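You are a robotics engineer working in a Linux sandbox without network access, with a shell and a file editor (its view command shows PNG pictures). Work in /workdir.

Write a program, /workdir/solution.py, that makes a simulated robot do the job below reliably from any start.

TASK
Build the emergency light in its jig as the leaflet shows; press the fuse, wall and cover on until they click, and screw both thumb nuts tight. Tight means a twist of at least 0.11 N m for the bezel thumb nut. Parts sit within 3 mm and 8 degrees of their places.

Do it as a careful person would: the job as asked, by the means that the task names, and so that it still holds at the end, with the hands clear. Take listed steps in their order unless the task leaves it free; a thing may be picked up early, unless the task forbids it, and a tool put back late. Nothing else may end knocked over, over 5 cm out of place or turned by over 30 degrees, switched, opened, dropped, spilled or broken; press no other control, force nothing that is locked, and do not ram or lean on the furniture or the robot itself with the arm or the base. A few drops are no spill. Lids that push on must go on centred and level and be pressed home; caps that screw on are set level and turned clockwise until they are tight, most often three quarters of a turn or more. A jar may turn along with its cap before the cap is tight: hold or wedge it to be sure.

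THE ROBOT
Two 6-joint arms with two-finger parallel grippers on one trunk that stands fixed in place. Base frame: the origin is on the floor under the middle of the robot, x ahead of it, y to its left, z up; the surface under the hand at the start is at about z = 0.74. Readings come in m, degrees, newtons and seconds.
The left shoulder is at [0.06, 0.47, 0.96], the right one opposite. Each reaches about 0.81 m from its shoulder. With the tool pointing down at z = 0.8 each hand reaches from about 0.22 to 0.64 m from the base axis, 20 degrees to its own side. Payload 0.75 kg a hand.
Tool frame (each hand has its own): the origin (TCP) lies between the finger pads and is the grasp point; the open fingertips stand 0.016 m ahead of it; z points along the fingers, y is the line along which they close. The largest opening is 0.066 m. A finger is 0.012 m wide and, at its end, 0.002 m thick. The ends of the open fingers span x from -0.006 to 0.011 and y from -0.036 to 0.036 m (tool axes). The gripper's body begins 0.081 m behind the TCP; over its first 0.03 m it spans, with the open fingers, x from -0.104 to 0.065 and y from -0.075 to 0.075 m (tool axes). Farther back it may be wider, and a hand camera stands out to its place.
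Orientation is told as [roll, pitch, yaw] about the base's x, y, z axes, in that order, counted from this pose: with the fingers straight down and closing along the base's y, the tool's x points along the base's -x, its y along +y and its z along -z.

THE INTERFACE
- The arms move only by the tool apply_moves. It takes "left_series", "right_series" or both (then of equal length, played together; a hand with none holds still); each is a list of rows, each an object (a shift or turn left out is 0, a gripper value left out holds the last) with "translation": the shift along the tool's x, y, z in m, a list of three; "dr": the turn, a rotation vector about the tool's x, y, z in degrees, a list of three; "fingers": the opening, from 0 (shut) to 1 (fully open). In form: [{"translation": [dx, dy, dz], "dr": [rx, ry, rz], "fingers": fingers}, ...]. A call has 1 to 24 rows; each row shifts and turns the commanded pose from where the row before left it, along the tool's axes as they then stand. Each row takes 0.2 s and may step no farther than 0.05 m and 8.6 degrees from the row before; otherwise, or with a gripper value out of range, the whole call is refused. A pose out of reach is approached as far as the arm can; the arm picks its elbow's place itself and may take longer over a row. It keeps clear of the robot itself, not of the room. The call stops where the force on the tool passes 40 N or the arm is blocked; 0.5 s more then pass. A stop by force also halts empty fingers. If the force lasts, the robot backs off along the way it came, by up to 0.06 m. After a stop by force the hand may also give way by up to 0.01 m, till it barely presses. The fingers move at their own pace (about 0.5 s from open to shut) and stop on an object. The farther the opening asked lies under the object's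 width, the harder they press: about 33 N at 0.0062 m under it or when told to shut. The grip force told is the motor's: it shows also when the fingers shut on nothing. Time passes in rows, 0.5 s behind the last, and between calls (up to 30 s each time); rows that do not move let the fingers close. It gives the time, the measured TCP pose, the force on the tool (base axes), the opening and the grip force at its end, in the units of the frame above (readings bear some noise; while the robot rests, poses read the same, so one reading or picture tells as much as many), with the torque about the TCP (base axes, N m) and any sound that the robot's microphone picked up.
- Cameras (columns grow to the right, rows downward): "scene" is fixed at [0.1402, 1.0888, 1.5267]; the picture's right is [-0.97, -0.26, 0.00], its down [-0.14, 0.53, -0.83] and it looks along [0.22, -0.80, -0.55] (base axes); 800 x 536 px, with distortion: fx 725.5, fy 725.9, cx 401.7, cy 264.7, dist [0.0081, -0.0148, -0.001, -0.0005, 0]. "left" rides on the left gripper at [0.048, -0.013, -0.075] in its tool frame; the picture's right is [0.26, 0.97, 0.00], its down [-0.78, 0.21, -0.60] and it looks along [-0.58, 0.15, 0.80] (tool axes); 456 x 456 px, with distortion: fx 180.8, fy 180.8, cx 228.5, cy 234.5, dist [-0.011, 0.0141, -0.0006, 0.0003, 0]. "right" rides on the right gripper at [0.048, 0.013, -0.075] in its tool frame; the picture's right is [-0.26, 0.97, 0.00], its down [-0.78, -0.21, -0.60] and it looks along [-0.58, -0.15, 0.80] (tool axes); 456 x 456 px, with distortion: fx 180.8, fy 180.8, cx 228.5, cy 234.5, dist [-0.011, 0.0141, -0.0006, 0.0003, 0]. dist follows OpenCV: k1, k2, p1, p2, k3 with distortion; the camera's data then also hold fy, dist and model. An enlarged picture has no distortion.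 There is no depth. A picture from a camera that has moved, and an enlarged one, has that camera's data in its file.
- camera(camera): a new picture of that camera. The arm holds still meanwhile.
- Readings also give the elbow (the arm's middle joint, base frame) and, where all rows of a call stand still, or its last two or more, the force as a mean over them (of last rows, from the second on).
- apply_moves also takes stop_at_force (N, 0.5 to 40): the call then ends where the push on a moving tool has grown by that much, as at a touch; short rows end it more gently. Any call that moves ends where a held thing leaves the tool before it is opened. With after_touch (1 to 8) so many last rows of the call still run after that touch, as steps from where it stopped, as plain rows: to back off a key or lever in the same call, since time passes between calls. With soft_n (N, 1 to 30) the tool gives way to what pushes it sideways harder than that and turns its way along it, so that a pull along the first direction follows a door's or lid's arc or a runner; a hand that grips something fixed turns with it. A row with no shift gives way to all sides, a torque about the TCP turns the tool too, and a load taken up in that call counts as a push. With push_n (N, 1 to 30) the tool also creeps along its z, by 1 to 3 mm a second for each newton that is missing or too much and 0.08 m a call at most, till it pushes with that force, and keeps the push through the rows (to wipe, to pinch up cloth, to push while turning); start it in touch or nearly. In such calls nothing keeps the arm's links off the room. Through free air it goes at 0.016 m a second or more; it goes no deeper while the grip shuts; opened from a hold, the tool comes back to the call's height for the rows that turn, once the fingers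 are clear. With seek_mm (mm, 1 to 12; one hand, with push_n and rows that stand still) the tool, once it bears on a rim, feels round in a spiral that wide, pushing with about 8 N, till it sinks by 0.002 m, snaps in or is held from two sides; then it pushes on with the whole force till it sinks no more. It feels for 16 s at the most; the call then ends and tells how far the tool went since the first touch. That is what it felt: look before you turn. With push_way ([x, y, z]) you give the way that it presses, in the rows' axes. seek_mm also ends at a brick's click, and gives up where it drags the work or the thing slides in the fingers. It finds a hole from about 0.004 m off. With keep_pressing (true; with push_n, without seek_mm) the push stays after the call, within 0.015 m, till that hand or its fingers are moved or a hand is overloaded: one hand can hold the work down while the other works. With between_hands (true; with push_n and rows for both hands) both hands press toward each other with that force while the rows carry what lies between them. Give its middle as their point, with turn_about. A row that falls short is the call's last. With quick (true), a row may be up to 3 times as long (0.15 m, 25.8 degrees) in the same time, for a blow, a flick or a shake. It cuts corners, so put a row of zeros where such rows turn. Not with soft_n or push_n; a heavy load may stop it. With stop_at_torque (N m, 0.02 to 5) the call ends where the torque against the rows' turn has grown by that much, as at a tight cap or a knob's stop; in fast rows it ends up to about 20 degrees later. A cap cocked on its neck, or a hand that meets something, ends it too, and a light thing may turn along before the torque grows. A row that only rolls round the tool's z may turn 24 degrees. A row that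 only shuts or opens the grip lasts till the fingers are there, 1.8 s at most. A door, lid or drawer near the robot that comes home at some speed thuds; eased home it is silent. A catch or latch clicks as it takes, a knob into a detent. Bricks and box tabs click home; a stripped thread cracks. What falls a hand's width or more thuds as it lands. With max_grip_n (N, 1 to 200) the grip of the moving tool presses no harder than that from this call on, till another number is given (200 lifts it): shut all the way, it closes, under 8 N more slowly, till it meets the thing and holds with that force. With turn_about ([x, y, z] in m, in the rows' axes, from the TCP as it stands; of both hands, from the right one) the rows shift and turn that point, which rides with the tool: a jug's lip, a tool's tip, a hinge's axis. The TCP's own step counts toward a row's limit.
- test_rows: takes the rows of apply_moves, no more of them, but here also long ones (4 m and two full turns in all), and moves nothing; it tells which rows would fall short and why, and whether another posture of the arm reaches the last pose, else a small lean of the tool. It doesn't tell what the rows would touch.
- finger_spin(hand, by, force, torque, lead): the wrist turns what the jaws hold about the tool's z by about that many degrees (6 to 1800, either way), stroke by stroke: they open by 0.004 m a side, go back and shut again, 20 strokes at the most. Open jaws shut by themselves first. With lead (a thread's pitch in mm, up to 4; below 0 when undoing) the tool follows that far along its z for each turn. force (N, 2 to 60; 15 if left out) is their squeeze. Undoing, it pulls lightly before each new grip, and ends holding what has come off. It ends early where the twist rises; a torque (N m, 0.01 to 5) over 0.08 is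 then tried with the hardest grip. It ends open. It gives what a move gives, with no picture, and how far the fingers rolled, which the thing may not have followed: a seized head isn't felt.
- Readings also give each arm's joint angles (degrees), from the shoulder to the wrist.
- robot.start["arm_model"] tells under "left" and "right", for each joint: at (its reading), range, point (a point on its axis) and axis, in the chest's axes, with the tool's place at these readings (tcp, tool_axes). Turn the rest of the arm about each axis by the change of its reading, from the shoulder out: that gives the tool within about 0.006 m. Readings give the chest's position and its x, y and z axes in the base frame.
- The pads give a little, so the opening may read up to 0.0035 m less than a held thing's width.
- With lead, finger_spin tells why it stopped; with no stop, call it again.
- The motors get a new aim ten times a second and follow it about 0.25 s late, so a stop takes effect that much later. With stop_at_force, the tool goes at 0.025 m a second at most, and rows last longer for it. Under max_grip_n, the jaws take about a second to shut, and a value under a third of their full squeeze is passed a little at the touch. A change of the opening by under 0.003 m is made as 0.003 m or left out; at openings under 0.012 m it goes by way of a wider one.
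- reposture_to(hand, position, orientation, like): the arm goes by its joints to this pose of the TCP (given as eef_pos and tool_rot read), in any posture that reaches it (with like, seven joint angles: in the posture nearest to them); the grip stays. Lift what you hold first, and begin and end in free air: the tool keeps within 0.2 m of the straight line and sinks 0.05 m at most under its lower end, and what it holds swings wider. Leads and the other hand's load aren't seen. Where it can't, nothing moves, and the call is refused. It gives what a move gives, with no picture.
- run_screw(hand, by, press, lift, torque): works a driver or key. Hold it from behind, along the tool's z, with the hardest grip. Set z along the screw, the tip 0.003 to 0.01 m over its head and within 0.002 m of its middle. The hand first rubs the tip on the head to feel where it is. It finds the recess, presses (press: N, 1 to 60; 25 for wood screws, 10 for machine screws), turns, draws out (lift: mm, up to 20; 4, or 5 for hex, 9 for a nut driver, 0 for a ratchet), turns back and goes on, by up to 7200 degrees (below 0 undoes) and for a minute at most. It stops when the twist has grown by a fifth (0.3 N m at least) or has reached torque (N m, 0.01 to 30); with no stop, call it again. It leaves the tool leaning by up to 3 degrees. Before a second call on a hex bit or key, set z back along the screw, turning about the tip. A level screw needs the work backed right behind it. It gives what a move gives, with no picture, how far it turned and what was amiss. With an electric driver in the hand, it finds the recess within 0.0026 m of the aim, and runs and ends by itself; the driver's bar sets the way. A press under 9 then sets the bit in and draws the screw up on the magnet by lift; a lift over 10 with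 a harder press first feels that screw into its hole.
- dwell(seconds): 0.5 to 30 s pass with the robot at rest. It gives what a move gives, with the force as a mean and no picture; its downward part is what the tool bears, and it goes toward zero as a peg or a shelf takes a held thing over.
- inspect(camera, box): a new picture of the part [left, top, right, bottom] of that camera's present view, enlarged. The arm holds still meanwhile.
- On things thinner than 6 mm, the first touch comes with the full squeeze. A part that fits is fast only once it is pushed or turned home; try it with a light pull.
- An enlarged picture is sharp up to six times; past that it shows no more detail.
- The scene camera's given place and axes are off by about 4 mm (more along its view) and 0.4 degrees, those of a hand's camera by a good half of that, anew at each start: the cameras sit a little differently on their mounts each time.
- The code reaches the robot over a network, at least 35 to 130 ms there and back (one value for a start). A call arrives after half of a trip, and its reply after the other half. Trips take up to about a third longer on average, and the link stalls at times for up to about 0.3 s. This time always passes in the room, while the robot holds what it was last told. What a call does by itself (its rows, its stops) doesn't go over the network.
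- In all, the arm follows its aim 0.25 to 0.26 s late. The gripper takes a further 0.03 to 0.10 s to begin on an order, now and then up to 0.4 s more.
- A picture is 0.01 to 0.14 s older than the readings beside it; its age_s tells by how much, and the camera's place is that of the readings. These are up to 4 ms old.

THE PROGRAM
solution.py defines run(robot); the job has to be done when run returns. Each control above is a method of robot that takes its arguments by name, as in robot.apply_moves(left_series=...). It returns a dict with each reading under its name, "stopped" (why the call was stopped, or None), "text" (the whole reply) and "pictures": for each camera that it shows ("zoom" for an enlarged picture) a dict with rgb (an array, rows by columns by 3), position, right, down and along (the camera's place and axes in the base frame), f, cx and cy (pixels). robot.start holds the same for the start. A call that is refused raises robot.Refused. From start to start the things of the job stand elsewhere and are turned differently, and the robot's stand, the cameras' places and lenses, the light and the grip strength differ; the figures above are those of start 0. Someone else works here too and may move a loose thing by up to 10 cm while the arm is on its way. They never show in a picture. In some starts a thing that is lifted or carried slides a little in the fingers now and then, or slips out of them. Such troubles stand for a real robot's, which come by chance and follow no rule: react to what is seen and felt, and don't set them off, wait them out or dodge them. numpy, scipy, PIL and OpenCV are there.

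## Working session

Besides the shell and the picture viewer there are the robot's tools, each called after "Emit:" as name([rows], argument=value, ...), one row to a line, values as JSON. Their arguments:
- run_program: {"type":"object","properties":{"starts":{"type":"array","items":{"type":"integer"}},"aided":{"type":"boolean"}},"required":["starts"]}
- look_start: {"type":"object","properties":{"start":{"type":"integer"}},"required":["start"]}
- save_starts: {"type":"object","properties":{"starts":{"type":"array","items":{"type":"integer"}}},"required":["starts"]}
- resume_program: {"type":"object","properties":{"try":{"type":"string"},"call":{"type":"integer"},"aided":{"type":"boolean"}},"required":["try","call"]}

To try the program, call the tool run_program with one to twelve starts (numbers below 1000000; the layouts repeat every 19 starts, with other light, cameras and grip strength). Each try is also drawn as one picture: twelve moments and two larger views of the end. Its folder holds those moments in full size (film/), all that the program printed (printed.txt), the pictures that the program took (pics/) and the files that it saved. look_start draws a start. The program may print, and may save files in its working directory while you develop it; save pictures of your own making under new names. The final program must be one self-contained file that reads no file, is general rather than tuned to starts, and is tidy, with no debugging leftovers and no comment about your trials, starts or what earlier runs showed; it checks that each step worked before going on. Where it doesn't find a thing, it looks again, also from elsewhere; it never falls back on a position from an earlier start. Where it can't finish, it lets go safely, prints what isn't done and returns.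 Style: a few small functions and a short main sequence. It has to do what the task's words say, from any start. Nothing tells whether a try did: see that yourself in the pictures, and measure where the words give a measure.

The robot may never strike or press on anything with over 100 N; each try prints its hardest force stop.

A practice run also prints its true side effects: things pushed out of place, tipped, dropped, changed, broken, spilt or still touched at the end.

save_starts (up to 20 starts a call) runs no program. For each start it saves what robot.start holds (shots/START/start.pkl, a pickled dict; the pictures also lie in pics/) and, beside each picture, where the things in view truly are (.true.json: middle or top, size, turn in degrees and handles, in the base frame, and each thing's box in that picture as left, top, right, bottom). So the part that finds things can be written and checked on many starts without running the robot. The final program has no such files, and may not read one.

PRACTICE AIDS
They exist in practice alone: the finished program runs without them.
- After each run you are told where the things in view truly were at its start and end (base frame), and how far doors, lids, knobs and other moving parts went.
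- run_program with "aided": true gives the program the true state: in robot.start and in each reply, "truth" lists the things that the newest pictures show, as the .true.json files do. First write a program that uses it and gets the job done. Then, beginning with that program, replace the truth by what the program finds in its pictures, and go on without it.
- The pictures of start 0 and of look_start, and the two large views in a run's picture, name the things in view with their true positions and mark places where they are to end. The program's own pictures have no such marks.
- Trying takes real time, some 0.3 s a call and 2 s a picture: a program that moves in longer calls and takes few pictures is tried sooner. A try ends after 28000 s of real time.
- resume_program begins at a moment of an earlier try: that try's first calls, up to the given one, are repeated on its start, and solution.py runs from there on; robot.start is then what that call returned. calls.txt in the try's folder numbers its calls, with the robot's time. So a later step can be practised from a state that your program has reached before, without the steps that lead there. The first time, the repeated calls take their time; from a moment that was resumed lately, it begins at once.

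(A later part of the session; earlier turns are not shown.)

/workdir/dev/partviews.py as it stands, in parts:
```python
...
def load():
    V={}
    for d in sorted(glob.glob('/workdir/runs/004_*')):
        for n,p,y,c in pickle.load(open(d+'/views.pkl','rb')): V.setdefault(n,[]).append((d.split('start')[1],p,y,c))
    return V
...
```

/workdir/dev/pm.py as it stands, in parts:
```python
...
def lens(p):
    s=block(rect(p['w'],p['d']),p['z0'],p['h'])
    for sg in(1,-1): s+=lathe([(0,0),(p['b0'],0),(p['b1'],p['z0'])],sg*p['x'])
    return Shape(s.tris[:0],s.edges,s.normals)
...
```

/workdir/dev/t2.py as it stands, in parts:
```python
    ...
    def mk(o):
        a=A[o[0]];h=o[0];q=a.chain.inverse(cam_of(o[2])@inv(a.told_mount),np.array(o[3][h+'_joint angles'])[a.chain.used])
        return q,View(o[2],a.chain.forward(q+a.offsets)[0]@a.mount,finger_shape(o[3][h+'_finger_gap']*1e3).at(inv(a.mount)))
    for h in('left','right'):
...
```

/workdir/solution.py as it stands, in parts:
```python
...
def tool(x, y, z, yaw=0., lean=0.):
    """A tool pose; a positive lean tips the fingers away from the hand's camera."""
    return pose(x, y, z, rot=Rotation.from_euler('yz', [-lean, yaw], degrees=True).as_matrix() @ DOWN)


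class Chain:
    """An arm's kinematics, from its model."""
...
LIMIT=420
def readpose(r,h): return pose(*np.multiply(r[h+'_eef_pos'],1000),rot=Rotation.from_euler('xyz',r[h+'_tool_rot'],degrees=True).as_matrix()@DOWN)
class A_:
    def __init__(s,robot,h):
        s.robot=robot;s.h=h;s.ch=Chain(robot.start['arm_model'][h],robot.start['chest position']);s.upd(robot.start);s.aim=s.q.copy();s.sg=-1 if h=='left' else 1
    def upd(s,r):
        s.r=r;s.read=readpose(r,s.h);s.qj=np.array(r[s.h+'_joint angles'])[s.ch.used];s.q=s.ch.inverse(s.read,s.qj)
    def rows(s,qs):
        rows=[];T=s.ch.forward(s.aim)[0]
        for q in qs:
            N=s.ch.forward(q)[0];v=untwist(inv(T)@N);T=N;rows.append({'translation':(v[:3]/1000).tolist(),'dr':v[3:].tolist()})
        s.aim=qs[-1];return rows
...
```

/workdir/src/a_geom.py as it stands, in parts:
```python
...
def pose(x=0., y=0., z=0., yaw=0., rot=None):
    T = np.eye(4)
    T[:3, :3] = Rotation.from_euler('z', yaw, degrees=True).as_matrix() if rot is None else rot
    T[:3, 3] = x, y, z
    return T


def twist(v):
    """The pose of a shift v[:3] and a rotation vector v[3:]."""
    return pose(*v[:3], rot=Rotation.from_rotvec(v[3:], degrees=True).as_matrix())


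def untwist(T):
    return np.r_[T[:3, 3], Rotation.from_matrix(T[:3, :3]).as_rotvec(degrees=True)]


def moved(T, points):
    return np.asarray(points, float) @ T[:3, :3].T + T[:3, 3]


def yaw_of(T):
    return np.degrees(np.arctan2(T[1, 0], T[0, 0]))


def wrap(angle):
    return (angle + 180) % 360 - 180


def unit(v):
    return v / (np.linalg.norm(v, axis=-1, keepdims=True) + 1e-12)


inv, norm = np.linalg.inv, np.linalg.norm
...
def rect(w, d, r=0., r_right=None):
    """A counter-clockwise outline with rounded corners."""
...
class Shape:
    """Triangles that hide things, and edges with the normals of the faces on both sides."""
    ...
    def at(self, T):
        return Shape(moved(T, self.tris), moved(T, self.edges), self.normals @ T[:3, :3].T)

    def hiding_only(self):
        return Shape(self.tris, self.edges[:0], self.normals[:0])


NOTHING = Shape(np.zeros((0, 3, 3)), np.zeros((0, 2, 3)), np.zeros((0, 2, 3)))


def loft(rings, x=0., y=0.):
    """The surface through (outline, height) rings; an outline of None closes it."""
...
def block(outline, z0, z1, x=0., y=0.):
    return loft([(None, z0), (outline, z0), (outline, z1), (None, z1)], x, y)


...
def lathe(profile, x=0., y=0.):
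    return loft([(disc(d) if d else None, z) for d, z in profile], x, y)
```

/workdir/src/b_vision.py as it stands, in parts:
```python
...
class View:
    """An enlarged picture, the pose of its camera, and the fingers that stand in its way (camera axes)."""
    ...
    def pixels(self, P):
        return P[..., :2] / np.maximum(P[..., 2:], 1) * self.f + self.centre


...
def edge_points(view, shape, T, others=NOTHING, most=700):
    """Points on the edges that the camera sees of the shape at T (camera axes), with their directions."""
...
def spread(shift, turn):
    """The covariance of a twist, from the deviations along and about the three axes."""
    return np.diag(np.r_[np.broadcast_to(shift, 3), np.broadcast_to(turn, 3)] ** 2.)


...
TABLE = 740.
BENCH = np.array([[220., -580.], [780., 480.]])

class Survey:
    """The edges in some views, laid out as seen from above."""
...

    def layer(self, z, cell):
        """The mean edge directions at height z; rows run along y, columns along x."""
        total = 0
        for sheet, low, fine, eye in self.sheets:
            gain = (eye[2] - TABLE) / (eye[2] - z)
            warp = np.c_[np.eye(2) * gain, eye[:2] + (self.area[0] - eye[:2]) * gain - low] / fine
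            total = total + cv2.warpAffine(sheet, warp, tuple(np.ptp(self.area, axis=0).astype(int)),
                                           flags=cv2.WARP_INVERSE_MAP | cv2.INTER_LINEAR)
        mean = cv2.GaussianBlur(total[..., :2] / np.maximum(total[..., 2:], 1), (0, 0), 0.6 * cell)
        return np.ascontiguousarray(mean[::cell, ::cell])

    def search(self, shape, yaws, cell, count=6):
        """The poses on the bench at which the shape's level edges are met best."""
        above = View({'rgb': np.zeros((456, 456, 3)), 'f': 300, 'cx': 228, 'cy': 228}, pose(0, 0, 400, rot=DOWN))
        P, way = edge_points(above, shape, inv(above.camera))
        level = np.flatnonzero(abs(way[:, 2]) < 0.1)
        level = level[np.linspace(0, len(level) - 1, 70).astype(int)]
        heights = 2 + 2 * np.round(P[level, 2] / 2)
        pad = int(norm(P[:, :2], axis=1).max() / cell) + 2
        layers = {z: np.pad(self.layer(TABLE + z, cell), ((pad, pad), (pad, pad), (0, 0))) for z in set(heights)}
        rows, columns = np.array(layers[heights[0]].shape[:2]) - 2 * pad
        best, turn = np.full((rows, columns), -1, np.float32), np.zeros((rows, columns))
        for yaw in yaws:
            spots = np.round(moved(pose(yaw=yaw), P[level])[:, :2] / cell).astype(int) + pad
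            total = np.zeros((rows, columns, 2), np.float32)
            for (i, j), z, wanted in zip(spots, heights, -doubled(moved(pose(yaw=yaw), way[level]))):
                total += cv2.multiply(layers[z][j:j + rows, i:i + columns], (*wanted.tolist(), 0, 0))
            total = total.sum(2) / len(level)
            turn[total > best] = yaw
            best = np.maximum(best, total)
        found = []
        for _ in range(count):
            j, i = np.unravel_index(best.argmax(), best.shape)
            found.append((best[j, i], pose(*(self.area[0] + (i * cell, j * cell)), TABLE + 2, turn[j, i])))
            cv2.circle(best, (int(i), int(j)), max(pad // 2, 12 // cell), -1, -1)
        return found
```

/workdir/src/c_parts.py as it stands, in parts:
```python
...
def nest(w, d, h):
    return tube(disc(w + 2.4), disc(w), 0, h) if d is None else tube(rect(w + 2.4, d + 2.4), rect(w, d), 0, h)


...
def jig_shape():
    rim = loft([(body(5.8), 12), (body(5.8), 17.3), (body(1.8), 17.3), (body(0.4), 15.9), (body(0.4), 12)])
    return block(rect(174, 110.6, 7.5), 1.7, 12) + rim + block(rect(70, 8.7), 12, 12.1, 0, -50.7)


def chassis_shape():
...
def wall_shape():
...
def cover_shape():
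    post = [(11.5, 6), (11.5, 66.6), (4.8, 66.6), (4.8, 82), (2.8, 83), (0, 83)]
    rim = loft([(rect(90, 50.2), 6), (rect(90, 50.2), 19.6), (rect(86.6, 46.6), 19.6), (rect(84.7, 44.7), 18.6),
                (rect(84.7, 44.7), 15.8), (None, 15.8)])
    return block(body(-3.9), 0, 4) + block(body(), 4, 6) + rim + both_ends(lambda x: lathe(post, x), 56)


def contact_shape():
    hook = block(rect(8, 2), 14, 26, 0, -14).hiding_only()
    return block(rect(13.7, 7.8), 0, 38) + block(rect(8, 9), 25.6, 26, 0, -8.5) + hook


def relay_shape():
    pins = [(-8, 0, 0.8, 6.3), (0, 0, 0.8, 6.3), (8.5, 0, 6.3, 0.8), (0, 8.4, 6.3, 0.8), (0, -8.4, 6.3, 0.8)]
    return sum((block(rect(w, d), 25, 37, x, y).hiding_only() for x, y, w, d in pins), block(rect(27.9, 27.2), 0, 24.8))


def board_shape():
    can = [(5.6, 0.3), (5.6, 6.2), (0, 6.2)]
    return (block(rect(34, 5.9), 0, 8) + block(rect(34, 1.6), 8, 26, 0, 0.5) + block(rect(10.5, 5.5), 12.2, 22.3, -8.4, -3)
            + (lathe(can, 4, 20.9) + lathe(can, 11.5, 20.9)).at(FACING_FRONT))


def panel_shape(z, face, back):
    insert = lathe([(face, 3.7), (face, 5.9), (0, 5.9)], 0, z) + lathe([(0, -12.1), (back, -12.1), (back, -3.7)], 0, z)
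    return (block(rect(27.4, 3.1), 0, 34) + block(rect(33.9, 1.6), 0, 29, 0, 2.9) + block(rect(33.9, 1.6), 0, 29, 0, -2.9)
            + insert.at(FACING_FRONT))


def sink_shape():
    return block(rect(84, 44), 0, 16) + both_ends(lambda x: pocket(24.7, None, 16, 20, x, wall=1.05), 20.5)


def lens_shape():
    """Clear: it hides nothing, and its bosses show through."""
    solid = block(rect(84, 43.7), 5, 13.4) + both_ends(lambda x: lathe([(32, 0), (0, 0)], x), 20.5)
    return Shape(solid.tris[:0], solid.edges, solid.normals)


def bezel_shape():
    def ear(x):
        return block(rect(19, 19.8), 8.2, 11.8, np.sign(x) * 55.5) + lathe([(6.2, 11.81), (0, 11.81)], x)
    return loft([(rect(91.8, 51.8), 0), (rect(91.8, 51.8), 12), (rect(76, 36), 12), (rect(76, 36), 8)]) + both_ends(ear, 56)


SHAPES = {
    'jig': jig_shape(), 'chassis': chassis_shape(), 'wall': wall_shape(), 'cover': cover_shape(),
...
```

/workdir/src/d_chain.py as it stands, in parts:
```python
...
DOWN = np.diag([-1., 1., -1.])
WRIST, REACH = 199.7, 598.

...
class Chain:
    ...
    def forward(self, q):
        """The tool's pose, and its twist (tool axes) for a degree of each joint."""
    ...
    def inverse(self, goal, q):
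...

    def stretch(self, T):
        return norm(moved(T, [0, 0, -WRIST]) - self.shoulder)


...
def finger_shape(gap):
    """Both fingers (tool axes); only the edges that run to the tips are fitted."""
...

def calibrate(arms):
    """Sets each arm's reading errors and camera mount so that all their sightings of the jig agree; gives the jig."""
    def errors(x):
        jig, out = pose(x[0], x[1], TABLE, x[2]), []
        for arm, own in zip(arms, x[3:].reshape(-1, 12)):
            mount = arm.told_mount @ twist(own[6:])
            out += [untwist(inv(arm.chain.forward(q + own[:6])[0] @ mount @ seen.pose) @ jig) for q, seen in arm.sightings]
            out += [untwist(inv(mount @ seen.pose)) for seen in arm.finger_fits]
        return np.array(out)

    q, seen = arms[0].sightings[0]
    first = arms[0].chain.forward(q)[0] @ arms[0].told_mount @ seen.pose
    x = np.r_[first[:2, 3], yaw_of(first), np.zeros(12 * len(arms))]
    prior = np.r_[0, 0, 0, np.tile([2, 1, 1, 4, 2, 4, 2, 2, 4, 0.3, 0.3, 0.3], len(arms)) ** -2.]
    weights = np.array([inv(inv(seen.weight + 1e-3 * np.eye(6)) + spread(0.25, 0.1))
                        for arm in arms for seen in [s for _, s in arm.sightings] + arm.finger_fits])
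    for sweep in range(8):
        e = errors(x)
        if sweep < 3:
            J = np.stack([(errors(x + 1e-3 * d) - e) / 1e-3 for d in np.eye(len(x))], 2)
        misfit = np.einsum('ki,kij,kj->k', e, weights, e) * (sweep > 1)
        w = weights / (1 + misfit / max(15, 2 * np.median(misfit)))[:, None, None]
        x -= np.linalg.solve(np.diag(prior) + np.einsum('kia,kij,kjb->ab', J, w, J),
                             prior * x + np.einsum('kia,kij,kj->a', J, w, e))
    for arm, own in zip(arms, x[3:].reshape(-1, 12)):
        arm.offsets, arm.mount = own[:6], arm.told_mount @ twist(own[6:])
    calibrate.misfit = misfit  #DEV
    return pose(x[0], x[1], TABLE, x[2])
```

```bash
cd /workdir; python - <<'E'
import re
p='src/a_geom.py';s=open(p).read()
s=s.replace('''def yaw_of(T):''','''def raised(T, height):
    return pose(z=height) @ T


def gap_between(A, B):
    """The shift of B from A and its turn, both in the base's axes."""
    return np.r_[B[:3, 3] - A[:3, 3], untwist(B @ inv(A))[3:]]


def carried(cov, X):
    """The covariance of a twist of the frame X, told for the frame that X is given in."""
    R = X[:3, :3]
    A = np.block([[R, np.radians(np.cross(X[:3, 3], R.T).T)], [0 * R, R]])
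    return A @ cov @ A.T


def yaw_of(T):''')
s=s.replace('''    def hiding_only(self):
        return Shape(self.tris, self.edges[:0], self.normals[:0])
''','''    def hiding_only(self):
        return Shape(self.tris, self.edges[:0], self.normals[:0])

    def corners(self):
        return np.unique(np.r_[self.tris.reshape(-1, 3), self.edges[:, 0]].round(1), axis=0)
''')
open(p,'w').write(s)

p='src/b_vision.py';s=open(p).read()
s=s.replace("BENCH = np.array([[220., -580.], [780., 480.]])","BENCH = np.array([[220., -600.], [820., 500.]])")
s=s.replace('''    def layer(self, z, cell):
        """The mean edge directions at height z; rows run along y, columns along x."""
''','''    def erase(self, corners):
        """Takes the edges of a thing out, so that no other is seen in them."""
        for sheet, low, fine, eye in self.sheets:
            P = corners[corners[:, 2] < eye[2] - 60]
            shadow = eye[:2] + (P[:, :2] - eye[:2]) * (eye[2] - TABLE) / (eye[2] - P[:, 2:])
            hull = cv2.convexHull(((shadow - low) / fine).astype(np.int32))
            cv2.fillConvexPoly(sheet, hull, (0, 0, 0))
            cv2.polylines(sheet, [hull], True, (0, 0, 0), int(7 / fine))

    def layer(self, z, cell):
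        """The mean edge directions at height z, and how many views show each place; rows run along y."""
''')
s=s.replace('''        mean = cv2.GaussianBlur(total[..., :2] / np.maximum(total[..., 2:], 1), (0, 0), 0.6 * cell)
        return np.ascontiguousarray(mean[::cell, ::cell])
''','''        mean = cv2.GaussianBlur(total[..., :2] / np.maximum(total[..., 2:], 1), (0, 0), 0.6 * cell)
        return np.ascontiguousarray(mean[::cell, ::cell]), total[::cell, ::cell, 2]

    def room(self):
        """For each square millimetre, how far the nearest edge or unseen place is."""
        edges, shown = self.layer(TABLE + 4, 1)
        bare = (norm(cv2.GaussianBlur(edges, (0, 0), 1.5), axis=2) < 0.2) & (shown > 0.5)
        return cv2.distanceTransform(np.pad(bare[1:-1, 1:-1], 1).astype(np.uint8), cv2.DIST_L2, 3)
''')
s=s.replace("self.layer(TABLE + z, cell), (","self.layer(TABLE + z, cell)[0], (")
s=s.replace('''    def search(self, shape, yaws, cell, count=6):
        """The poses on the bench at which the shape's level edges are met best."""
        above = View({'rgb': np.zeros((456, 456, 3)), 'f': 300, 'cx': 228, 'cy': 228}, pose(0, 0, 400, rot=DOWN))
        P, way = edge_points(above, shape, inv(above.camera))
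        level = np.flatnonzero(abs(way[:, 2]) < 0.1)
''','''    def search(self, shape, yaws, count):
        """The poses on the bench at which the shape's level edges are met best; yaws is the range to try."""
        above = View({'rgb': np.zeros((456, 456, 3)), 'f': 380, 'cx': 228, 'cy': 228}, pose(0, 0, 400, rot=DOWN))
        P, way = edge_points(above, shape, inv(above.camera))
        level = np.flatnonzero((abs(way[:, 2]) < 0.1) & (P[:, 2] < 100))
        radius = norm(P[level, :2], axis=1).max()
        cell = 3 if radius > 60 else 2 if radius > 30 else 1
''')
s=s.replace("pad = int(norm(P[:, :2], axis=1).max() / cell) + 2","pad = int(radius / cell) + 2")
s=s.replace("for yaw in yaws:\n            spots","for yaw in np.arange(*yaws, np.clip(np.degrees(1.5 * cell / radius), 1.5, 15)):\n            spots")
s=s.replace("            found.append((best[j, i], pose(*(self.area[0] + (i * cell, j * cell)), TABLE + 2, turn[j, i])))","            found.append((best[j, i], pose(*(self.area[0] + (i * cell, j * cell)), TABLE + 2, turn[j, i])))")
open(p,'w').write(s)
E
python - <<'E'
p='/workdir/src/c_parts.py';s=open(p).read()
s=s[:s.index('SHAPES = {')]+'''def leaflet_shape():
    return loft([(None, 0)] + [(rect(420, 1), z) for z in range(0, 298, 9)]).at(pose(z=8) @ twist([0, 0, 0, -32, 0, 0]))


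# A hold is (x, y, z of the fingertips, turn of the closing line from the part's y, width between the fingers).
Kind = namedtuple('Kind', 'shape period holds')
ROUND = 15
KINDS = {
    'jig': Kind(jig_shape(), 360, []),
    'leaflet': Kind(leaflet_shape(), 360, []),
    'chassis': Kind(chassis_shape(), 360, [(-17, 0, 18.5, 0, 36), (-28.15, 0, 17.5, 90, 40.4)]),
    'contact': Kind(contact_shape(), 360, [(0, 0, 27, 90, 13.7), (0, 0, 28.5, 0, 7.8)]),
    'board': Kind(board_shape(), 360, [(-7, -2.2, 14, 0, 7.1)]),
    'relay': Kind(relay_shape(), 180, [(0, 0, 12, 0, 27.2), (0, 0, 12, 90, 27.9)]),
    'fuse': Kind(block(rect(12.8, 10.7), 0, 22.3) + block(rect(12.8, 10.7), 22.3, 23.8), 180,
                 [(0, 0, 13, 0, 10.7), (0, 0, 13, 90, 12.8)]),
    'capacitor': Kind(lathe([(0, 0), (16, 0), (16, 25.2), (14.4, 26), (12.1, 26), (12.1, 26.05), (0, 26.05)]), ROUND,
                      [(0, 0, 13, 0, 16)]),
    'wall': Kind(wall_shape(), 360, [(0, -36.8, 38, 0, 3.4), (0, 36.8, 38, 0, 3.4)]),
    'switch': Kind(panel_shape(17.4, 22.7, 18.1), 360, [(0, 0, 29.5, 0, 3.1)]),
    'socket': Kind(panel_shape(15.2, 14.1, 9.3), 360, [(0, 0, 24.5, 0, 7.4)]),
    'cover': Kind(cover_shape(), 360, [(x, 0, 8, 0, 50.2) for x in (0, -18, 18)]),
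    'sink': Kind(sink_shape(), 180, [(x, 0, 6, 0, 44) for x in (0, -12, 12)]),
    'led': Kind(lathe([(0, 0), (24, 0), (24, 14), (23, 14.5), (15.7, 14.5), (15.7, 16), (0, 16)]), ROUND,
                [(0, 0, 6, 0, 24)]),
    'cup': Kind(lathe([(35.2, 0), (37.1, 13.7), (39.1, 24), (35.5, 24), (30.6, 14), (29.7, 0)]), ROUND,
                [(0, 0, 10, 0, 38)]),
    'lens': Kind(lens_shape(), 180, [(x, 0, 5, 0, 43.7) for x in (0, -12, 12)]),
    'bezel': Kind(bezel_shape(), 180, [(x, 0, 2.5, 0, 51.8) for x in (0, -12, 12)]),
    'nut': Kind(lathe([(0, 0), (8.9, 0), (8.9, 8.1), (17.8, 8.1), (17.8, 18.9), (15.6, 20), (5.6, 20), (5.6, 8)]), ROUND,
                [(0, 0, 8, 0, 17.8)]),
}

# The tray of small parts: the place of each, and the nest that keeps it upright.
KIT = {
    'black contact': (-84.4, -66, nest(16.4, 10.4, 8)), 'relay': (-27, -66, NOTHING),
    'capacitor': (30.3, -66, nest(18.4, None, 5)), 'fuse': (82.4, -66, nest(15.4, 13.4, 5)),
    'red contact': (-84.4, 0.3, nest(16.4, 10.4, 8)), 'board': (-26.6, -0.3, nest(36.4, 7.2, 7)),
    'right nut': (34.3, 0, NOTHING), 'left nut': (84.4, 0, NOTHING),
    'switch': (-63.5, 72, nest(36.4, 9.6, 5)), 'socket': (8, 72, nest(36.4, 9.6, 5)),
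}
KINDS['nests'] = Kind(sum((shape.at(pose(x, y)) for x, y, shape in KIT.values()), NOTHING), 360, [])

# The leaflet's steps: the part, what it goes on, its seat there, the depth that it slides in, and the height
# from which it has to come straight down.
Step = namedtuple('Step', 'part base seat entry drop')
STEPS = [
    Step('chassis', 'jig', pose(0, 0, 12), 5.3, 5),
    Step('black contact', 'chassis', pose(-22.9, -25.5, 6, 180), 10.1, 24),
    Step('red contact', 'chassis', pose(-22.9, 25.5, 6), 10.1, 24),
    Step('board', 'chassis', pose(12.05, -18.95, 6), 8, 24),
    Step('relay', 'chassis', pose(11.05, 14.05, 6), 9.1, 24),
    Step('fuse', 'chassis', pose(50.1, -14.95, 6), 9, 10),
    Step('capacitor', 'chassis', pose(48.1, 14.05, 6), 9.1, 10),
    Step('wall', 'chassis', pose(0, 0, 6), 4.5, 38),
    Step('socket', 'wall', pose(67.3, 0, 21.7, 90), 33.8, 34),
    Step('switch', 'wall', pose(28, -36.8, 21.7), 33.8, 34),
    Step('cover', 'wall', pose(0, 0, 51.5), 4, 5),
    Step('sink', 'cover', pose(0, 0, 15.8), 3.8, 10),
    Step('left led', 'sink', pose(-20.5, 0, 16), 4, 10),
    Step('right led', 'sink', pose(20.5, 0, 16), 4, 16),
    Step('left cup', 'sink', pose(-20.5, 0, 16), 14.5, 16),
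    Step('right cup', 'sink', pose(20.5, 0, 16), 14.5, 24),
    Step('lens', 'cover', pose(0, 0, 50.8), 5, 30),
    Step('bezel', 'cover', pose(0, 0, 58.4), 16.4, 17),
    Step('left nut', 'cover', pose(-56, 0, 70.2), 12.8, 13),
    Step('right nut', 'cover', pose(56, 0, 70.2), 12.8, 13),
]
'''
open(p,'w').write(s)

p='/workdir/src/d_chain.py';s=open(p).read()
s=s.replace("WRIST, REACH = 199.7, 598.","WRIST, REACH = 199.7, 594.")
s=s.replace('''    def stretch(self, T):
        return norm(moved(T, [0, 0, -WRIST]) - self.shoulder)
''','''    def bearing(self, point):
        return np.degrees(np.arctan2(point[1] - self.shoulder[1], point[0] - self.shoulder[0]))

    def posture(self, T):
        """The joint angles for a tool pose, with the elbow up and the forearm not rolled over."""
        bearing, side = self.bearing(moved(T, [0, 0, -WRIST])), self.axes[0, 2]
        return self.inverse(T, np.array([side * bearing, 30, 80, 0, 70, side * wrap(bearing - yaw_of(T @ pose(rot=DOWN)))]))

    def stretch(self, T):
        return norm(moved(T, [0, 0, -WRIST]) - self.shoulder)

    def within_reach(self, T):
        """The pose, drawn toward the shoulder as far as it has to be."""
        wrist = moved(T, [0, 0, -WRIST]) - self.shoulder
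        beyond = norm(wrist[:2]) - np.sqrt(max(REACH ** 2 - wrist[2] ** 2, 0))
        return pose(*(-max(beyond, 0) * unit(wrist[:2]))) @ T
''')
s=s[:s.index('def calibrate')]+'''def hand_points(gap):
    """Points on the outside of the fingers, and on the underside of the gripper's body and camera (tool axes)."""
    fingers = [(x, side * (gap / 2 + y * max(2.5, min(0.48 * up, 28))), 16 - up)
               for up in (0, 2, 4, 7, 10, 14, 18, 23, 28, 34, 41, 50, 60, 72) for side in (-1, 1) for y in (0.2, 0.6, 1)
               for x in np.linspace(-2.3 - 0.35 * up, 8.9 + 0.25 * up, 5)]
    back = [(x, y, -81) for x in np.linspace(-104, 65, 18) for y in np.linspace(-75, 75, 16)]
    back += [(x, y, -70) for x in (33, 48, 63) for y in (-28, -14, 0, 14, 28)]
    return np.array(fingers), np.array(back, float)


def calibrate(arms):
    """Sets each arm's reading errors and camera mount, and the places of the things, so that all sightings agree."""
    things = list(dict.fromkeys(thing for arm in arms for _, thing, _ in arm.sightings))

    def unpack(x):
        places = x[12 * len(arms):].reshape(-1, 3)
        return (zip(arms, x[:12 * len(arms)].reshape(-1, 12)),
                {thing: pose(a, b, thing.level, yaw) for thing, (a, b, yaw) in zip(things, places)})

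    def errors(x):
        (owns, places), out = unpack(x), []
        for arm, own in owns:
            mount = arm.told_mount @ twist(own[6:])
            out += [inv(arm.chain.forward(q + own[:6])[0] @ mount @ seen.pose) @ places[thing]
                    for q, thing, seen in arm.sightings]
            out += [inv(mount @ seen.pose) for seen in arm.finger_fits]
        out = np.array(out)
        return np.c_[out[:, :3, 3], Rotation.from_matrix(out[:, :3, :3]).as_rotvec(degrees=True)]

    x = np.r_[np.ravel([np.r_[arm.offsets, untwist(inv(arm.told_mount) @ arm.mount)] for arm in arms]),
              np.ravel([(*thing.pose[:2, 3], yaw_of(thing.pose)) for thing in things])]
    prior = np.r_[np.tile([2, 1, 1, 4, 2, 4, 2, 2, 4, 0.3, 0.3, 0.3], len(arms)) ** -2., np.zeros(3 * len(things))]
    weights = np.array([inv(inv(seen.weight + 1e-3 * np.eye(6)) + spread(0.25, 0.1))
                        for arm in arms for seen in [s for _, _, s in arm.sightings] + arm.finger_fits])
    for sweep in range(8):
        e = errors(x)
        if sweep < 2:
            J = np.stack([(errors(x + 1e-3 * d) - e) / 1e-3 for d in np.eye(len(x))], 2)
        misfit = np.einsum('ki,kij,kj->k', e, weights, e) * (sweep > 1)
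        w = weights / (1 + misfit / max(15, 2 * np.median(misfit)))[:, None, None]
        x -= np.linalg.solve(np.diag(prior) + np.einsum('kia,kij,kjb->ab', J, w, J),
                             prior * x + np.einsum('kia,kij,kj->a', J, w, e))
    owns, places = unpack(x)
    for arm, own in owns:
        arm.offsets, arm.mount = own[:6], arm.told_mount @ twist(own[6:])
    for thing in things:
        thing.pose = places[thing]
    log('calibrate', [arm.offsets for arm in arms], misfit.round().astype(int))  #DEV
'''
open(p,'w').write(s)
E
cd /workdir; python - <<'E'
import pickle,numpy as np
d=pickle.load(open('/workdir/shots/0/start.pkl','rb'))
for h in('left','right'): print(d['arm_model'][h]['axis'],d['arm_model'][h]['range'])
print({k:v for k,v in d['pictures']['left'].items() if k!='rgb'})
E
```

```text
[[0.0, 0.0, -1.0], [0.6495, 0.7604, 0.0], [0.0, 0.0, 0.0], [0.6495, 0.7604, 0.0], [-0.7439, 0.6353, 0.2074], [0.6495, 0.7604, 0.0002], [0.0115, -0.0101, 0.9999]] [[-175.0, 175.0], [-104.0, 70.0], [0.0, 0.0], [2.0, 178.0], [-175.0, 175.0], [-105.0, 126.0], [-175.0, 175.0]]
[[0.0, 0.0, 1.0], [-0.8218, 0.5697, 0.0], [0.0, 0.0, 0.0], [-0.8218, 0.5697, 0.0], [0.5693, 0.8213, 0.0371], [-0.8219, 0.5697, 0.0022], [-0.0112, -0.0123, -0.9999]] [[-175.0, 175.0], [-104.0, 70.0], [0.0, 0.0], [2.0, 178.0], [-175.0, 175.0], [-105.0, 126.0], [-175.0, 175.0]]
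{'position': array([0.3099, 0.2036, 1.0622]), 'right': array([-0.2545,  0.967 ,  0.0132]), 'down': array([0.7829, 0.1979, 0.5899]), 'along': array([ 0.5678,  0.1605, -0.8074]), 'f': 180.8, 'cx': 228.5, 'cy': 234.5, 'fy': 180.8, 'dist': array([-0.011 ,  0.0141, -0.0006,  0.0003,  0.    ]), 'model': 'radial', 'age_s': 0.028}
```

```bash
cd /workdir; sed -i "s/'relay': Kind(relay_shape(), 180/'relay': Kind(relay_shape(), 360/" src/c_parts.py
cat > src/e_arm.py <<'E'


class Mishap(Exception):
    """Something did not go as planned."""


def camera_pose(picture):
    axes = Rotation.from_matrix(np.c_[picture['right'], picture['down'], picture['along']]).as_matrix()
    return pose(*np.multiply(picture['position'], 1000), rot=axes)


def eased(count):
    pace = np.r_[0.5, np.ones(max(count - 3, 0)), 0.5, 0.15]
    return np.cumsum(pace) / pace.sum()


class Arm:
    """One arm: where its hand truly is, and moves that allow for the friction in its joints."""

    def __init__(self, robot, side):
        self.robot, self.side, self.lens = robot, side, robot.start['pictures'][side]
        self.chain = Chain(robot.start['arm_model'][side], robot.start['chest position'])
        self.offsets, self.sightings, self.finger_fits, self.held = np.zeros(6), [], [], None
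        self.note(robot.start)
        self.mount = self.told_mount = inv(self.chain.forward(self.q)[0]) @ camera_pose(self.lens)
        self.lose_aim()

    def note(self, reply):
        turn = Rotation.from_euler('xyz', reply[self.side + '_tool_rot'], degrees=True).as_matrix() @ DOWN
        read = pose(*np.multiply(reply[self.side + '_eef_pos'], 1000), rot=turn)
        self.q = self.chain.inverse(read, np.array(reply[self.side + '_joint angles'])[self.chain.used])
        self.gap, self.reply = 1000 * reply[self.side + '_finger_gap'], reply

    @property
    def tcp(self):
        return self.chain.forward(self.q + self.offsets)[0]

    def lose_aim(self):
        """After a stop or a push, the commanded pose is known only roughly."""
        self.aim, self.slack, self.adrift = self.q.copy(), np.zeros(6), True

    def regain_aim(self):
        """Commands the present pose outright; for free air."""
        if self.adrift:
            T = self.chain.forward(self.q)[0]
            turn = Rotation.from_matrix(T[:3, :3] @ DOWN).as_euler('xyz', degrees=True)
            self.aim, self.slack, self.adrift = self.q.copy(), np.zeros(6), False
            self.note(self.robot.reposture_to(hand=self.side, position=(T[:3, 3] / 1000).tolist(), orientation=turn.tolist(),
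                                              like=list(self.reply[self.side + '_joint angles'])))

    def play(self):
        """How far each joint's aim runs ahead before the joint follows; the shoulder's grows with its load."""
        reach = norm((moved(self.tcp, [0, 0, -WRIST / 2]) - self.chain.shoulder)[:2])
        return 0.85 * np.array([0.1, 0.15 + reach / 700, 0.3, 0.1, 0.12, 0.05])

    def send(self, rows, **options):
        self.note(self.robot.apply_moves(**{self.side + '_series': rows}, **options))
        if self.reply['stopped'] or 'out of reach' in self.reply['text'] or 'push_n' in options:
            log('reply', self.reply['text'][:900])  #DEV
            self.lose_aim()
        return self.reply

    def follow(self, path, opening=None):
        """Runs through the given true joint angles, one to a row."""
        play, sag, last, aims = self.play(), self.aim - self.q - self.slack, self.q, [self.aim]
        for q in np.array(path) - self.offsets:
            moving = abs(q - last) > 0.02
            self.slack, last = np.where(moving, play * np.sign(q - last), self.slack), np.where(moving, q, last)
            aim = last + sag + self.slack
            step = untwist(inv(self.chain.forward(aims[-1])[0]) @ self.chain.forward(aim)[0])
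            aims += list(np.linspace(aims[-1], aim, 2 + int(max(norm(step[:3]) / 48, norm(step[3:]) / 8.3)))[1:])
        poses, self.aim = [self.chain.forward(q)[0] for q in aims], aims[-1]
        steps = [untwist(inv(A) @ B) for A, B in zip(poses, poses[1:])]
        rows = [{'translation': (v[:3] / 1000).tolist(), 'dr': v[3:].tolist()} for v in steps]
        if opening is not None:
            rows[0]['fingers'] = min(opening / 66, 1.)
        for first in range(0, len(rows), 24):
            reply = self.send(rows[first:first + 24])
            if reply['stopped'] or 'out of reach' in reply['text']:
                raise Mishap(f"the {self.side} arm stopped: {reply['stopped'] or 'out of reach'}")

    def line(self, goal, pace=22., opening=None):
        """Moves the tool straight, by pace millimetres a row."""
        start, path = self.tcp, [self.q + self.offsets]
        way = gap_between(start, goal)
        for t in eased(2 + int(np.ceil(max(norm(way[:3]) / pace, norm(way[3:]) / 5)))):
            T = pose(*(start[:3, 3] + t * way[:3]), rot=twist(t * way)[:3, :3] @ start[:3, :3])
            path.append(self.chain.inverse(self.chain.within_reach(T), path[-1]))
        self.follow(path[1:], opening)

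    def swing(self, goal, opening=None):
        """Moves each joint evenly to its angle for the goal."""
        ends = np.array([self.q + self.offsets, self.chain.posture(goal)])
        poses = [self.chain.forward(q)[0] for q in np.linspace(*ends, 11)]
        steps = np.array([gap_between(A, B) for A, B in zip(poses, poses[1:])])
        rows = 10 * max(norm(steps[:, :3], axis=1).max() / 45, norm(steps[:, 3:], axis=1).max() / 7.8)
        legs = 1 + int(rows / 21)
        stops = np.linspace(*ends, legs + 1)
        for a, b in zip(stops, stops[1:]):
            self.follow([a + t * (b - a) for t in eased(3 + int(rows / legs))], opening)

    def settle(self, goal, tip, within=0.4, tries=4):
        """Brings the point tip (tool axes) exactly to its place, sparing the stickiest joints a turn back."""
        weights = 1 / np.array([0.2, 0.2, 1, 0.5, 0.5, 0.5])
        for _ in range(tries):
            T, J = self.chain.forward(self.q + self.offsets)
            miss = gap_between(T @ pose(*tip), goal @ pose(*tip))
            log('   settle', miss)  #DEV
            if norm(miss[:2]) < within and abs(miss[2]) < 1.5 and norm(miss[3:]) < 1:
                return
            J = np.r_[T[:3, :3] @ (J[:3] + np.radians(np.cross(J[3:].T, tip)).T), T[:3, :3] @ J[3:]] * weights[:, None]
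            step = np.linalg.solve(J, miss * weights)
            stuck = (step * self.slack <= 0) & (abs(step) < [0, 0.5, 0.3, 0, 0, 0])
            step = np.linalg.lstsq(J * ~stuck, miss * weights, rcond=None)[0]
            self.follow([self.q + self.offsets + t * step for t in (0.8, 1)])

    def grip(self, opening, **options):
        return self.send([{'fingers': min(opening / 66, 1.)}], **options)

    def zoom(self, box):
        picture = self.robot.inspect(camera=self.side, box=[int(v) for v in box])['pictures']['zoom']
        self.q = self.chain.inverse(camera_pose(picture) @ inv(self.told_mount), self.q)
        return View(picture, self.tcp @ self.mount, finger_shape(self.gap).at(inv(self.mount)))

    def look(self, points, margin=8.):
        """An enlarged view of the points and the margin around them."""
        P = moved(inv(self.tcp @ self.mount), points)
        depth = np.maximum(P[:, 2:], 30)
        uv = P[:, :2] / depth * self.lens['f'] + (self.lens['cx'], self.lens['cy'])
        low, high = (uv - margin * self.lens['f'] / depth).min(0), (uv + margin * self.lens['f'] / depth).max(0)
        size = np.clip((high - low).max(), 76, 260)
        corner = np.clip((low + high - size) / 2, 0, 455 - size)
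        return self.zoom(np.r_[corner, corner + size])

    def viewpoint(self, point, distance, turn=0., lean=0.):
        """A tool pose from which the camera has the point in the clear part of its view."""
        bearing = self.chain.bearing(point)
        for tip in range(0, 70, 2):
            R = pose(yaw=bearing) @ twist([0, 0, 0, 0, -tip, 0]) @ tool(0, 0, 0, turn, lean)
            T = pose(*(point - moved(R, self.told_mount[:3, 3] + (0, 0, distance)))) @ R
            if self.chain.stretch(T) < REACH - 20:
                break
        return T
E
cat > src/f_bench.py <<'E'


# ---------------------------------------------------------------- what stands where

TRAY = TABLE + 4
LOOK_NOISE = spread(0.4, 0.15)
MARGINS = (8, 4, 2, 1)


class Thing:
    """A part or fixture: its pose with the doubt in it and, while it is held, its pose in the tool's axes."""

    def __init__(self, name):
        self.name, self.kind = name, KINDS[name.split()[-1]]
        self.shape, self.corners = self.kind.shape, self.kind.shape.corners()
        self.pose = self.cov = self.in_hand = self.level = None
        self.built = name == 'jig'

    def lies_at(self, T, level=None, doubt=1.5):
        """Notes that it stands upright near T, on the given level or on an unknown one."""
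        self.pose, self.level = pose(*T[:2, 3], level or T[2, 3], yaw_of(T)), level
        self.cov = spread([doubt, doubt, 0.3 if level else 2], [0.2, 0.2, doubt * 50 / max(20, self.corners[:, 0].max())])

    def points(self):
        return moved(self.pose, self.corners)

    def observe(self, view, others, doubt=LOOK_NOISE, needed=0.4):
        """Corrects the pose by a view; tells how well the shape was met."""
        seen = fit(view, self.shape, self.pose, self.cov + doubt, others)
        record(self.name, view, self.shape, self.pose, seen, others)  #DEV
        if seen.match >= needed:
            self.pose, self.cov = seen.pose, inv(inv(self.cov + doubt) + seen.weight)
        return seen.match


class Relief:
    """The height of some things over the bench, grown by each of the margins."""

    def __init__(self, things):
        top = np.full(np.ptp(BENCH, axis=0).astype(int)[::-1], TABLE, np.float32)
        faces = [face for thing in things for face in
                 (moved(thing.pose, thing.shape.tris) if len(thing.shape.tris) else [thing.points()])]
        for face in sorted(faces, key=lambda face: face[:, 2].max()):
            outline = cv2.convexHull((4 * (face[:, :2] - BENCH[0])).astype(np.int32))
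            cv2.fillConvexPoly(top, outline, max(TABLE, float(face[:, 2].max())), cv2.LINE_8, 2)
        self.grown = {m: cv2.dilate(top, cv2.getStructuringElement(cv2.MORPH_ELLIPSE, (2 * m + 1,) * 2)) for m in MARGINS}

    def headroom(self, points, margin):
        """How far the points could sink before one comes down on something within the margin."""
        top = self.grown[margin]
        i, j = np.clip((points[:, :2] - BENCH[0]).round().astype(int), 0, np.array(top.shape[::-1]) - 1).T
        return (points[:, 2] - top[j, i]).min()

    def margin(self, points):
        return next((m for m in MARGINS if self.headroom(points, m) > m / 2), 0)


class Bench:
    """Both arms, and all that they have found."""

    def __init__(self, robot):
        self.arms = [Arm(robot, 'left'), Arm(robot, 'right')]
        self.things = {name: Thing(name) for name in ['jig', 'leaflet', 'nests'] + [step.part for step in STEPS]}

    def known(self, *but):
        return [thing for thing in self.things.values() if thing.pose is not None and thing not in but]

    def around(self, *things):
        """The shapes that may hide the given things."""
        near = [t for t in self.known(*things) if norm((t.pose - things[0].pose)[:2, 3]) < 170 and t.name != 'leaflet']
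        return sum((t.shape.at(t.pose).hiding_only() for t in near), NOTHING)

    def travel(self, arm, goal, opening=None):
        """Takes the hand up, across and down to the goal, clear of all things, after the other hand has made way."""
        for other in self.arms:
            if other is not arm and norm((other.tcp - parking(other))[:3, 3]) > 60:
                self.cross(other, parking(other))
        self.cross(arm, goal, opening)

    def cross(self, arm, goal, opening=None):
        relief, start = Relief(self.known(arm.held)), arm.tcp
        points = np.vstack(hand_points(max(arm.gap, opening or 0)))
        if arm.held:
            points = np.r_[points, moved(arm.held.in_hand, arm.held.corners)]
        floor = TABLE + (30 if len(self.known()) > 3 else 130)
        for height in np.arange(min(start[2, 3], goal[2, 3]), 1200, 15):
            ends = [arm.chain.within_reach(raised(T, max(height - T[2, 3], 0))) for T in (start, goal)]
            path = np.linspace(arm.chain.inverse(ends[0], arm.q + arm.offsets), arm.chain.posture(ends[1]), 25)
            swept = np.vstack([moved(arm.chain.forward(q)[0], points) for q in path])
            if relief.headroom(swept, 8) > 22 and swept[:, 2].min() > floor:
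                break
        if ends[0][2, 3] > start[2, 3] + 2:
            arm.line(ends[0], 30)
        arm.regain_aim()
        arm.swing(ends[1], opening)
        if ends[1][2, 3] > goal[2, 3] + 2:
            arm.line(goal, 30)

    def view_of(self, arm, point, distance, turn=0., lean=0.):
        self.travel(arm, arm.viewpoint(np.array(point, float), distance, turn, lean), 66)

    def survey(self, arm, spots):
        """Views of the bench around the spots, each with the joint angles that it was taken at."""
        views = []
        for x, y in spots:
            self.view_of(arm, (x, y, TRAY), 290, -0.8 * arm.chain.bearing((x, y)))
            for box in ([48, 10, 238, 200], [218, 10, 408, 200]):
                views.append((arm.zoom(box), arm, arm.q))
        return views


def parking(arm):
    return tool(300, np.sign(arm.chain.shoulder[1]) * 420, 980)


# ---------------------------------------------------------------- finding things

def best_views(views, T, count=2):
    """The views that have the pose T nearest to their middle."""
    def offside(view):
        return abs(view.pixels(moved(inv(view.camera) @ T, [0, 0, 10])) - view.size / 2).max()
    return sorted((view for view in views if offside(view) < 225), key=offside)[:count]


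def locate(bench, survey, thing, yaws=None, needed=0.42):
    """Finds a thing in the survey, and takes its edges out of it."""
    def trial(score, T):
        thing.lies_at(T, doubt=2.5)
        matches = [thing.observe(view, bench.around(thing), spread(1, 0.3)) for view in best_views(survey.views, T)]
        return max(matches, default=0), score, thing.pose, thing.cov

    found = survey.search(thing.shape, yaws or (0, 1 if thing.kind.period == ROUND else thing.kind.period), 3)
    trials = [trial(score, T) for score, T in found]
    log('locate', thing.name, [(round(float(m), 2), round(float(s), 2), *T[:3, 3].round().tolist()) for m, s, T, _ in trials])  #DEV
    match, _, thing.pose, thing.cov = max(trials, key=lambda t: t[0] + t[1])
    if match < needed:
        thing.pose = None
    else:
        survey.erase(thing.points())
    return thing.pose is not None


def sight(arm, q, view, thing, doubt, others=NOTHING):
    """Fits a thing in a view and keeps that for the calibration."""
    seen = fit(view, thing.shape, thing.pose, doubt, others)
    record('sight ' + thing.name, view, thing.shape, thing.pose, seen, others)  #DEV
    if seen.match > 0.42 and seen.points > 60:
        arm.sightings.append((q, thing, seen._replace(pose=inv(view.camera) @ seen.pose)))


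def find_jig(bench, arm, spots):
    """The jig's pose as the arm sees it before its readings are corrected."""
    jig = bench.things['jig']
    for x, y in spots:
        bench.view_of(arm, (x, y, TRAY), 330)
        view = arm.zoom([88, 0, 368, 280])
        fits = [fit(view, jig.shape, T @ pose(yaw=turn), spread([5, 5, 12], 4))
                for _, T in Survey([view]).search(jig.shape, (0, 180), 2) for turn in (0, 180)]
        log('jig', [round(float(f.match), 2) for f in fits])  #DEV
        seen = max(fits, key=lambda f: f.match)
        if seen.match > 0.52:
            arm.sightings.append((arm.q, jig, seen._replace(pose=inv(view.camera) @ seen.pose)))
            return seen.pose
    raise Mishap('the jig is not to be seen')


def learn_arms(bench):
    """Finds the jig, and from several views of it and of the fingers the errors in each arm's readings."""
    jig = bench.things['jig']
    spots = [(x, y) for y in (-30, -170, 110) for x in (490, 390, 590)]
    for count, arm in enumerate(bench.arms, 1):
        jig.lies_at(find_jig(bench, arm, spots), TABLE)
        for opening in (16, 66):
            arm.grip(opening)
            view = arm.zoom([128, 130, 328, 330])
            view.camera, view.fingers = np.eye(4), NOTHING
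            arm.finger_fits.append(fit(view, finger_shape(arm.gap), inv(arm.told_mount), spread(2.5, 0.3)))
        for distance, turn, lean in [(260, 0, 0), (300, 0, -10), (220, -70, 0), (170, 0, 30), (200, 70, 0), (200, 130, 0)]:
            calibrate(bench.arms[:count])
            bench.view_of(arm, jig.pose[:3, 3] + (0, 0, 12), distance, turn, lean)
            view = arm.look(jig.points(), 20)
            sight(arm, arm.q, view, jig, spread(4, 1.5))
        calibrate(bench.arms[:count])
        spots.insert(0, jig.pose[:2, 3])


def find_kit(bench, survey):
    """Finds the tray of small parts by the pattern that they stand in."""
    things = {name: bench.things[name] for name in KIT}
    pattern = sum((things[name].shape.at(pose(x, y)) for name, (x, y, _) in KIT.items()), NOTHING)
    T = survey.search(pattern, (0, 360), 1)[0][1]
    fits = [fit(view, pattern, T, spread([3, 3, 2], [0.4, 0.4, 1.5])) for view in best_views(survey.views, T, 3)]
    seen = max(fits, key=lambda f: f.match * min(f.points, 500))
    log('kit', [(round(float(f.match), 2), f.points) for f in fits], seen.pose[:3, 3], yaw_of(seen.pose))  #DEV
    if seen.match > 0.3:
        bench.things['nests'].lies_at(seen.pose, TRAY)
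        for name, (x, y, _) in KIT.items():
            things[name].lies_at(bench.things['nests'].pose @ pose(x, y), TRAY)
            survey.erase(things[name].points())


def find_leaflet(bench, views):
    """Finds the leaflet, which stands behind the jig, by its lower edge."""
    leaflet, jig = bench.things['leaflet'], bench.things['jig'].pose
    behind = Survey(views, jig[:2, 3] + np.array([[-100, -450], [400, 450]]))
    found = behind.search(leaflet.shape, (yaw_of(jig) - 21, yaw_of(jig) + 21), 12)
    log('leaflet', [(round(float(s), 2), *(inv(jig) @ T)[:2, 3].round().tolist(), round(yaw_of(T))) for s, T in found])  #DEV
    leaflet.lies_at(next((T for _, T in found if 130 < (inv(jig) @ T)[1, 3] < 280), jig @ pose(0, 150)), TABLE)


def take_stock(bench):
    """Looks the bench over for all the parts."""
    shots = []
    for arm, (inner, outer) in zip(bench.arms[::-1], [(-130, -360), (100, 310)]):
        shots += bench.survey(arm, [(620, inner), (470, inner), (320, inner), (320, outer), (470, outer), (620, outer)])
    checkpoint('shots', bench, shots)  #DEV
    sort_out(bench, shots)


def sort_out(bench, shots):
    things, views = bench.things, [view for view, _, _ in shots]
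    survey = Survey(views)
    survey.erase(things['jig'].points())
    for name in ('chassis', 'wall', 'cover'):
        locate(bench, survey, things[name])
    find_kit(bench, survey)
    for thing in bench.known(things['jig'], things['nests']):
        thing.level = TRAY
        for view, arm, q in shots:
            if best_views([view], thing.pose):
                sight(arm, q, view, thing, spread(2, [0.3, 0.3, 1]), bench.around(thing))
    calibrate(bench.arms)
    for view, arm, q in shots:
        view.camera = arm.chain.forward(q + arm.offsets)[0] @ arm.mount
    find_leaflet(bench, views)
    survey = Survey(views)
    for thing in bench.known():
        thing.lies_at(thing.pose, thing.level)
        survey.erase(thing.points())
    for name in ('sink', 'bezel', 'left cup', 'right cup', 'left led', 'right led', 'lens'):
        locate(bench, survey, things[name])
E
cat > dev/harness.py <<'E'


# ================================================================ DEV HARNESS
import pickle, time, signal, traceback, sys, os, json
np.set_printoptions(precision=2, suppress=True, linewidth=220)
LOG = open('log.txt', 'a')
SPY = None
RECORDS = []


def log(*a):
    print('[%d %.0f]' % (SPY.n, SPY.clock) if SPY else '', *a, file=LOG, flush=True)


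def record(name, view, shape, before, seen, others):
    if name.startswith('sight') and not os.environ.get('ALLREC'):
        return
    d = untwist(inv(before) @ seen.pose)
    k = len(RECORDS)
    RECORDS.append(name)
    log('  fit#%d %s m=%.2f n=%d d=%s' % (k, name, seen.match, seen.points, d))
    os.makedirs('fits', exist_ok=True)
    to = inv(view.camera)
    P, _ = edge_points(view, shape, to @ seen.pose, others.at(to))
    with open('fits/%04d.pkl' % k, 'wb') as f:
        pickle.dump(dict(name=name, n=SPY.n if SPY else 0, jpg=cv2.imencode('.jpg', view.rgb, [1, 93])[1], f=view.f, centre=view.centre,
                         camera=view.camera, before=before, pose=seen.pose, match=seen.match,
                         uv=view.pixels(moved(to @ seen.pose, P)).astype(np.float32), gap=getattr(view, 'gap', None),
                         mount=getattr(view, 'mount', None), scene=getattr(view, 'scene', None)), f)


def plain(x):
    if isinstance(x, (Bench, Arm, Thing, View, Shape)):
        skip = ('robot', 'chain', 'kind', 'shape', 'corners', 'tone', 'lens') if not isinstance(x, Shape) else ()
        return ('$', type(x).__name__, {k: plain(v) for k, v in vars(x).items() if k not in skip})
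    return x


def checkpoint(tag, bench, shots=None):
    arms = [dict({k: v for k, v in vars(a).items() if k not in ('robot', 'chain', 'sightings', 'finger_fits', 'held', 'reply', 'lens')},
                 held=a.held and a.held.name, chain=vars(a.chain), lens={k: v for k, v in a.lens.items() if k != 'rgb'},
                 reply={k: v for k, v in a.reply.items() if k != 'pictures'},
                 sightings=[(q, t.name, tuple(s)) for q, t, s in a.sightings], finger_fits=[tuple(s) for s in a.finger_fits]) for a in bench.arms]
    things = {n: {k: v for k, v in vars(t).items() if k not in ('kind', 'shape', 'corners')} for n, t in bench.things.items()}
    sh = [(dict(rgb=v.rgb, f=v.f, cx=v.centre[0], cy=v.centre[1]), v.camera, vars(v.fingers), bench.arms.index(a), q) for v, a, q in shots or []]
    pickle.dump((arms, things, sh, SPY.n, dict(SPY.truth)), open('ck_%s.pkl' % tag.replace(' ', '_'), 'wb'))
    log('CHECKPOINT', tag, 'call', SPY.n)


def restore(path, robot):
    arms, things, sh, n, truth = pickle.load(open(path, 'rb'))
    b = Bench.__new__(Bench)
    b.things, b.arms = {}, []
    for name, d in things.items():
        b.things[name] = Thing(name)
        vars(b.things[name]).update(d)
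    for d in arms:
        a = Arm.__new__(Arm)
        vars(a).update(d)
        a.robot, a.held, a.chain = robot, d['held'] and b.things[d['held']], Chain.__new__(Chain)
        vars(a.chain).update(d['chain'])
        a.sightings, a.finger_fits = [(q, b.things[t], Fit(*s)) for q, t, s in d['sightings']], [Fit(*s) for s in d['finger_fits']]
        b.arms.append(a)
    if robot:
        robot.n, robot.truth = n, truth
    return b, [(View(p, c, Shape(**f)), b.arms[i], q) for p, c, f, i, q in sh], truth


class Timeout(BaseException):
    pass


def _alarm(*a):
    raise Timeout()


class Spy:
    def __init__(s, robot):
        s.r, s.n, s.start, s.Refused, s.t0, s.truth, s.clock, s.last = robot, 0, robot.start, robot.Refused, time.time(), {}, 0, robot.start
        s.see(robot.start)

    def see(s, r):
        for t in r.get('truth') or []:
            s.truth[(t['name'], tuple(t['centre']))] = dict(t, call=s.n)

    def __getattr__(s, name):
        if name.startswith('__'):
            raise AttributeError(name)
        f = getattr(s.r, name)

        def call(**k):
            if time.time() - s.t0 > LIMIT:
                raise Timeout()
            s.n += 1
            r = f(**k)
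            s.clock = r.get('clock', s.clock)
            s.last = r
            s.see(r)
            extra = [l for l in r['text'].split('\n') if not l.startswith(('clock', 'left_', 'right_', 'chest', 'left joints', 'right joints', 'truth'))]
            if extra and name != 'inspect':
                log('TEXT', name, extra)
            return r
        return call


_run = globals().get('run')


def run(robot):
    global SPY
    signal.signal(signal.SIGALRM, _alarm)
    signal.alarm(LIMIT + 60)
    SPY = spy = Spy(robot)
    try:
        dev_run(spy)
    except Timeout:
        print('WATCHDOG')
        traceback.print_exc(file=LOG)
    except Exception:
        traceback.print_exc(file=LOG)
        print(traceback.format_exc()[-400:])
    signal.alarm(0)
    LOG.flush()
    print('END calls', spy.n, 'clock', spy.clock, 'real', round(time.time() - spy.t0), 'cpu', round(time.process_time()))
E
cat > dev/mk.sh <<'E'
#!/bin/bash
# mk.sh experiment.py : builds a dev solution.py
cd /workdir; cat src/*.py dev/harness.py $1 > solution.py; python -c "import ast;ast.parse(open('solution.py').read())"
E
chmod +x dev/mk.sh
cat > dev/exp3.py <<'E'
LIMIT=600
def dev_run(robot):
    bench=Bench(robot)
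    learn_arms(bench)
    take_stock(bench)
    checkpoint('stock',bench)
    for t in bench.things.values(): log(t.name, None if t.pose is None else (t.pose[:3,3],round(yaw_of(t.pose))))
E
dev/mk.sh dev/exp3.py
```

```text
(no output)
```

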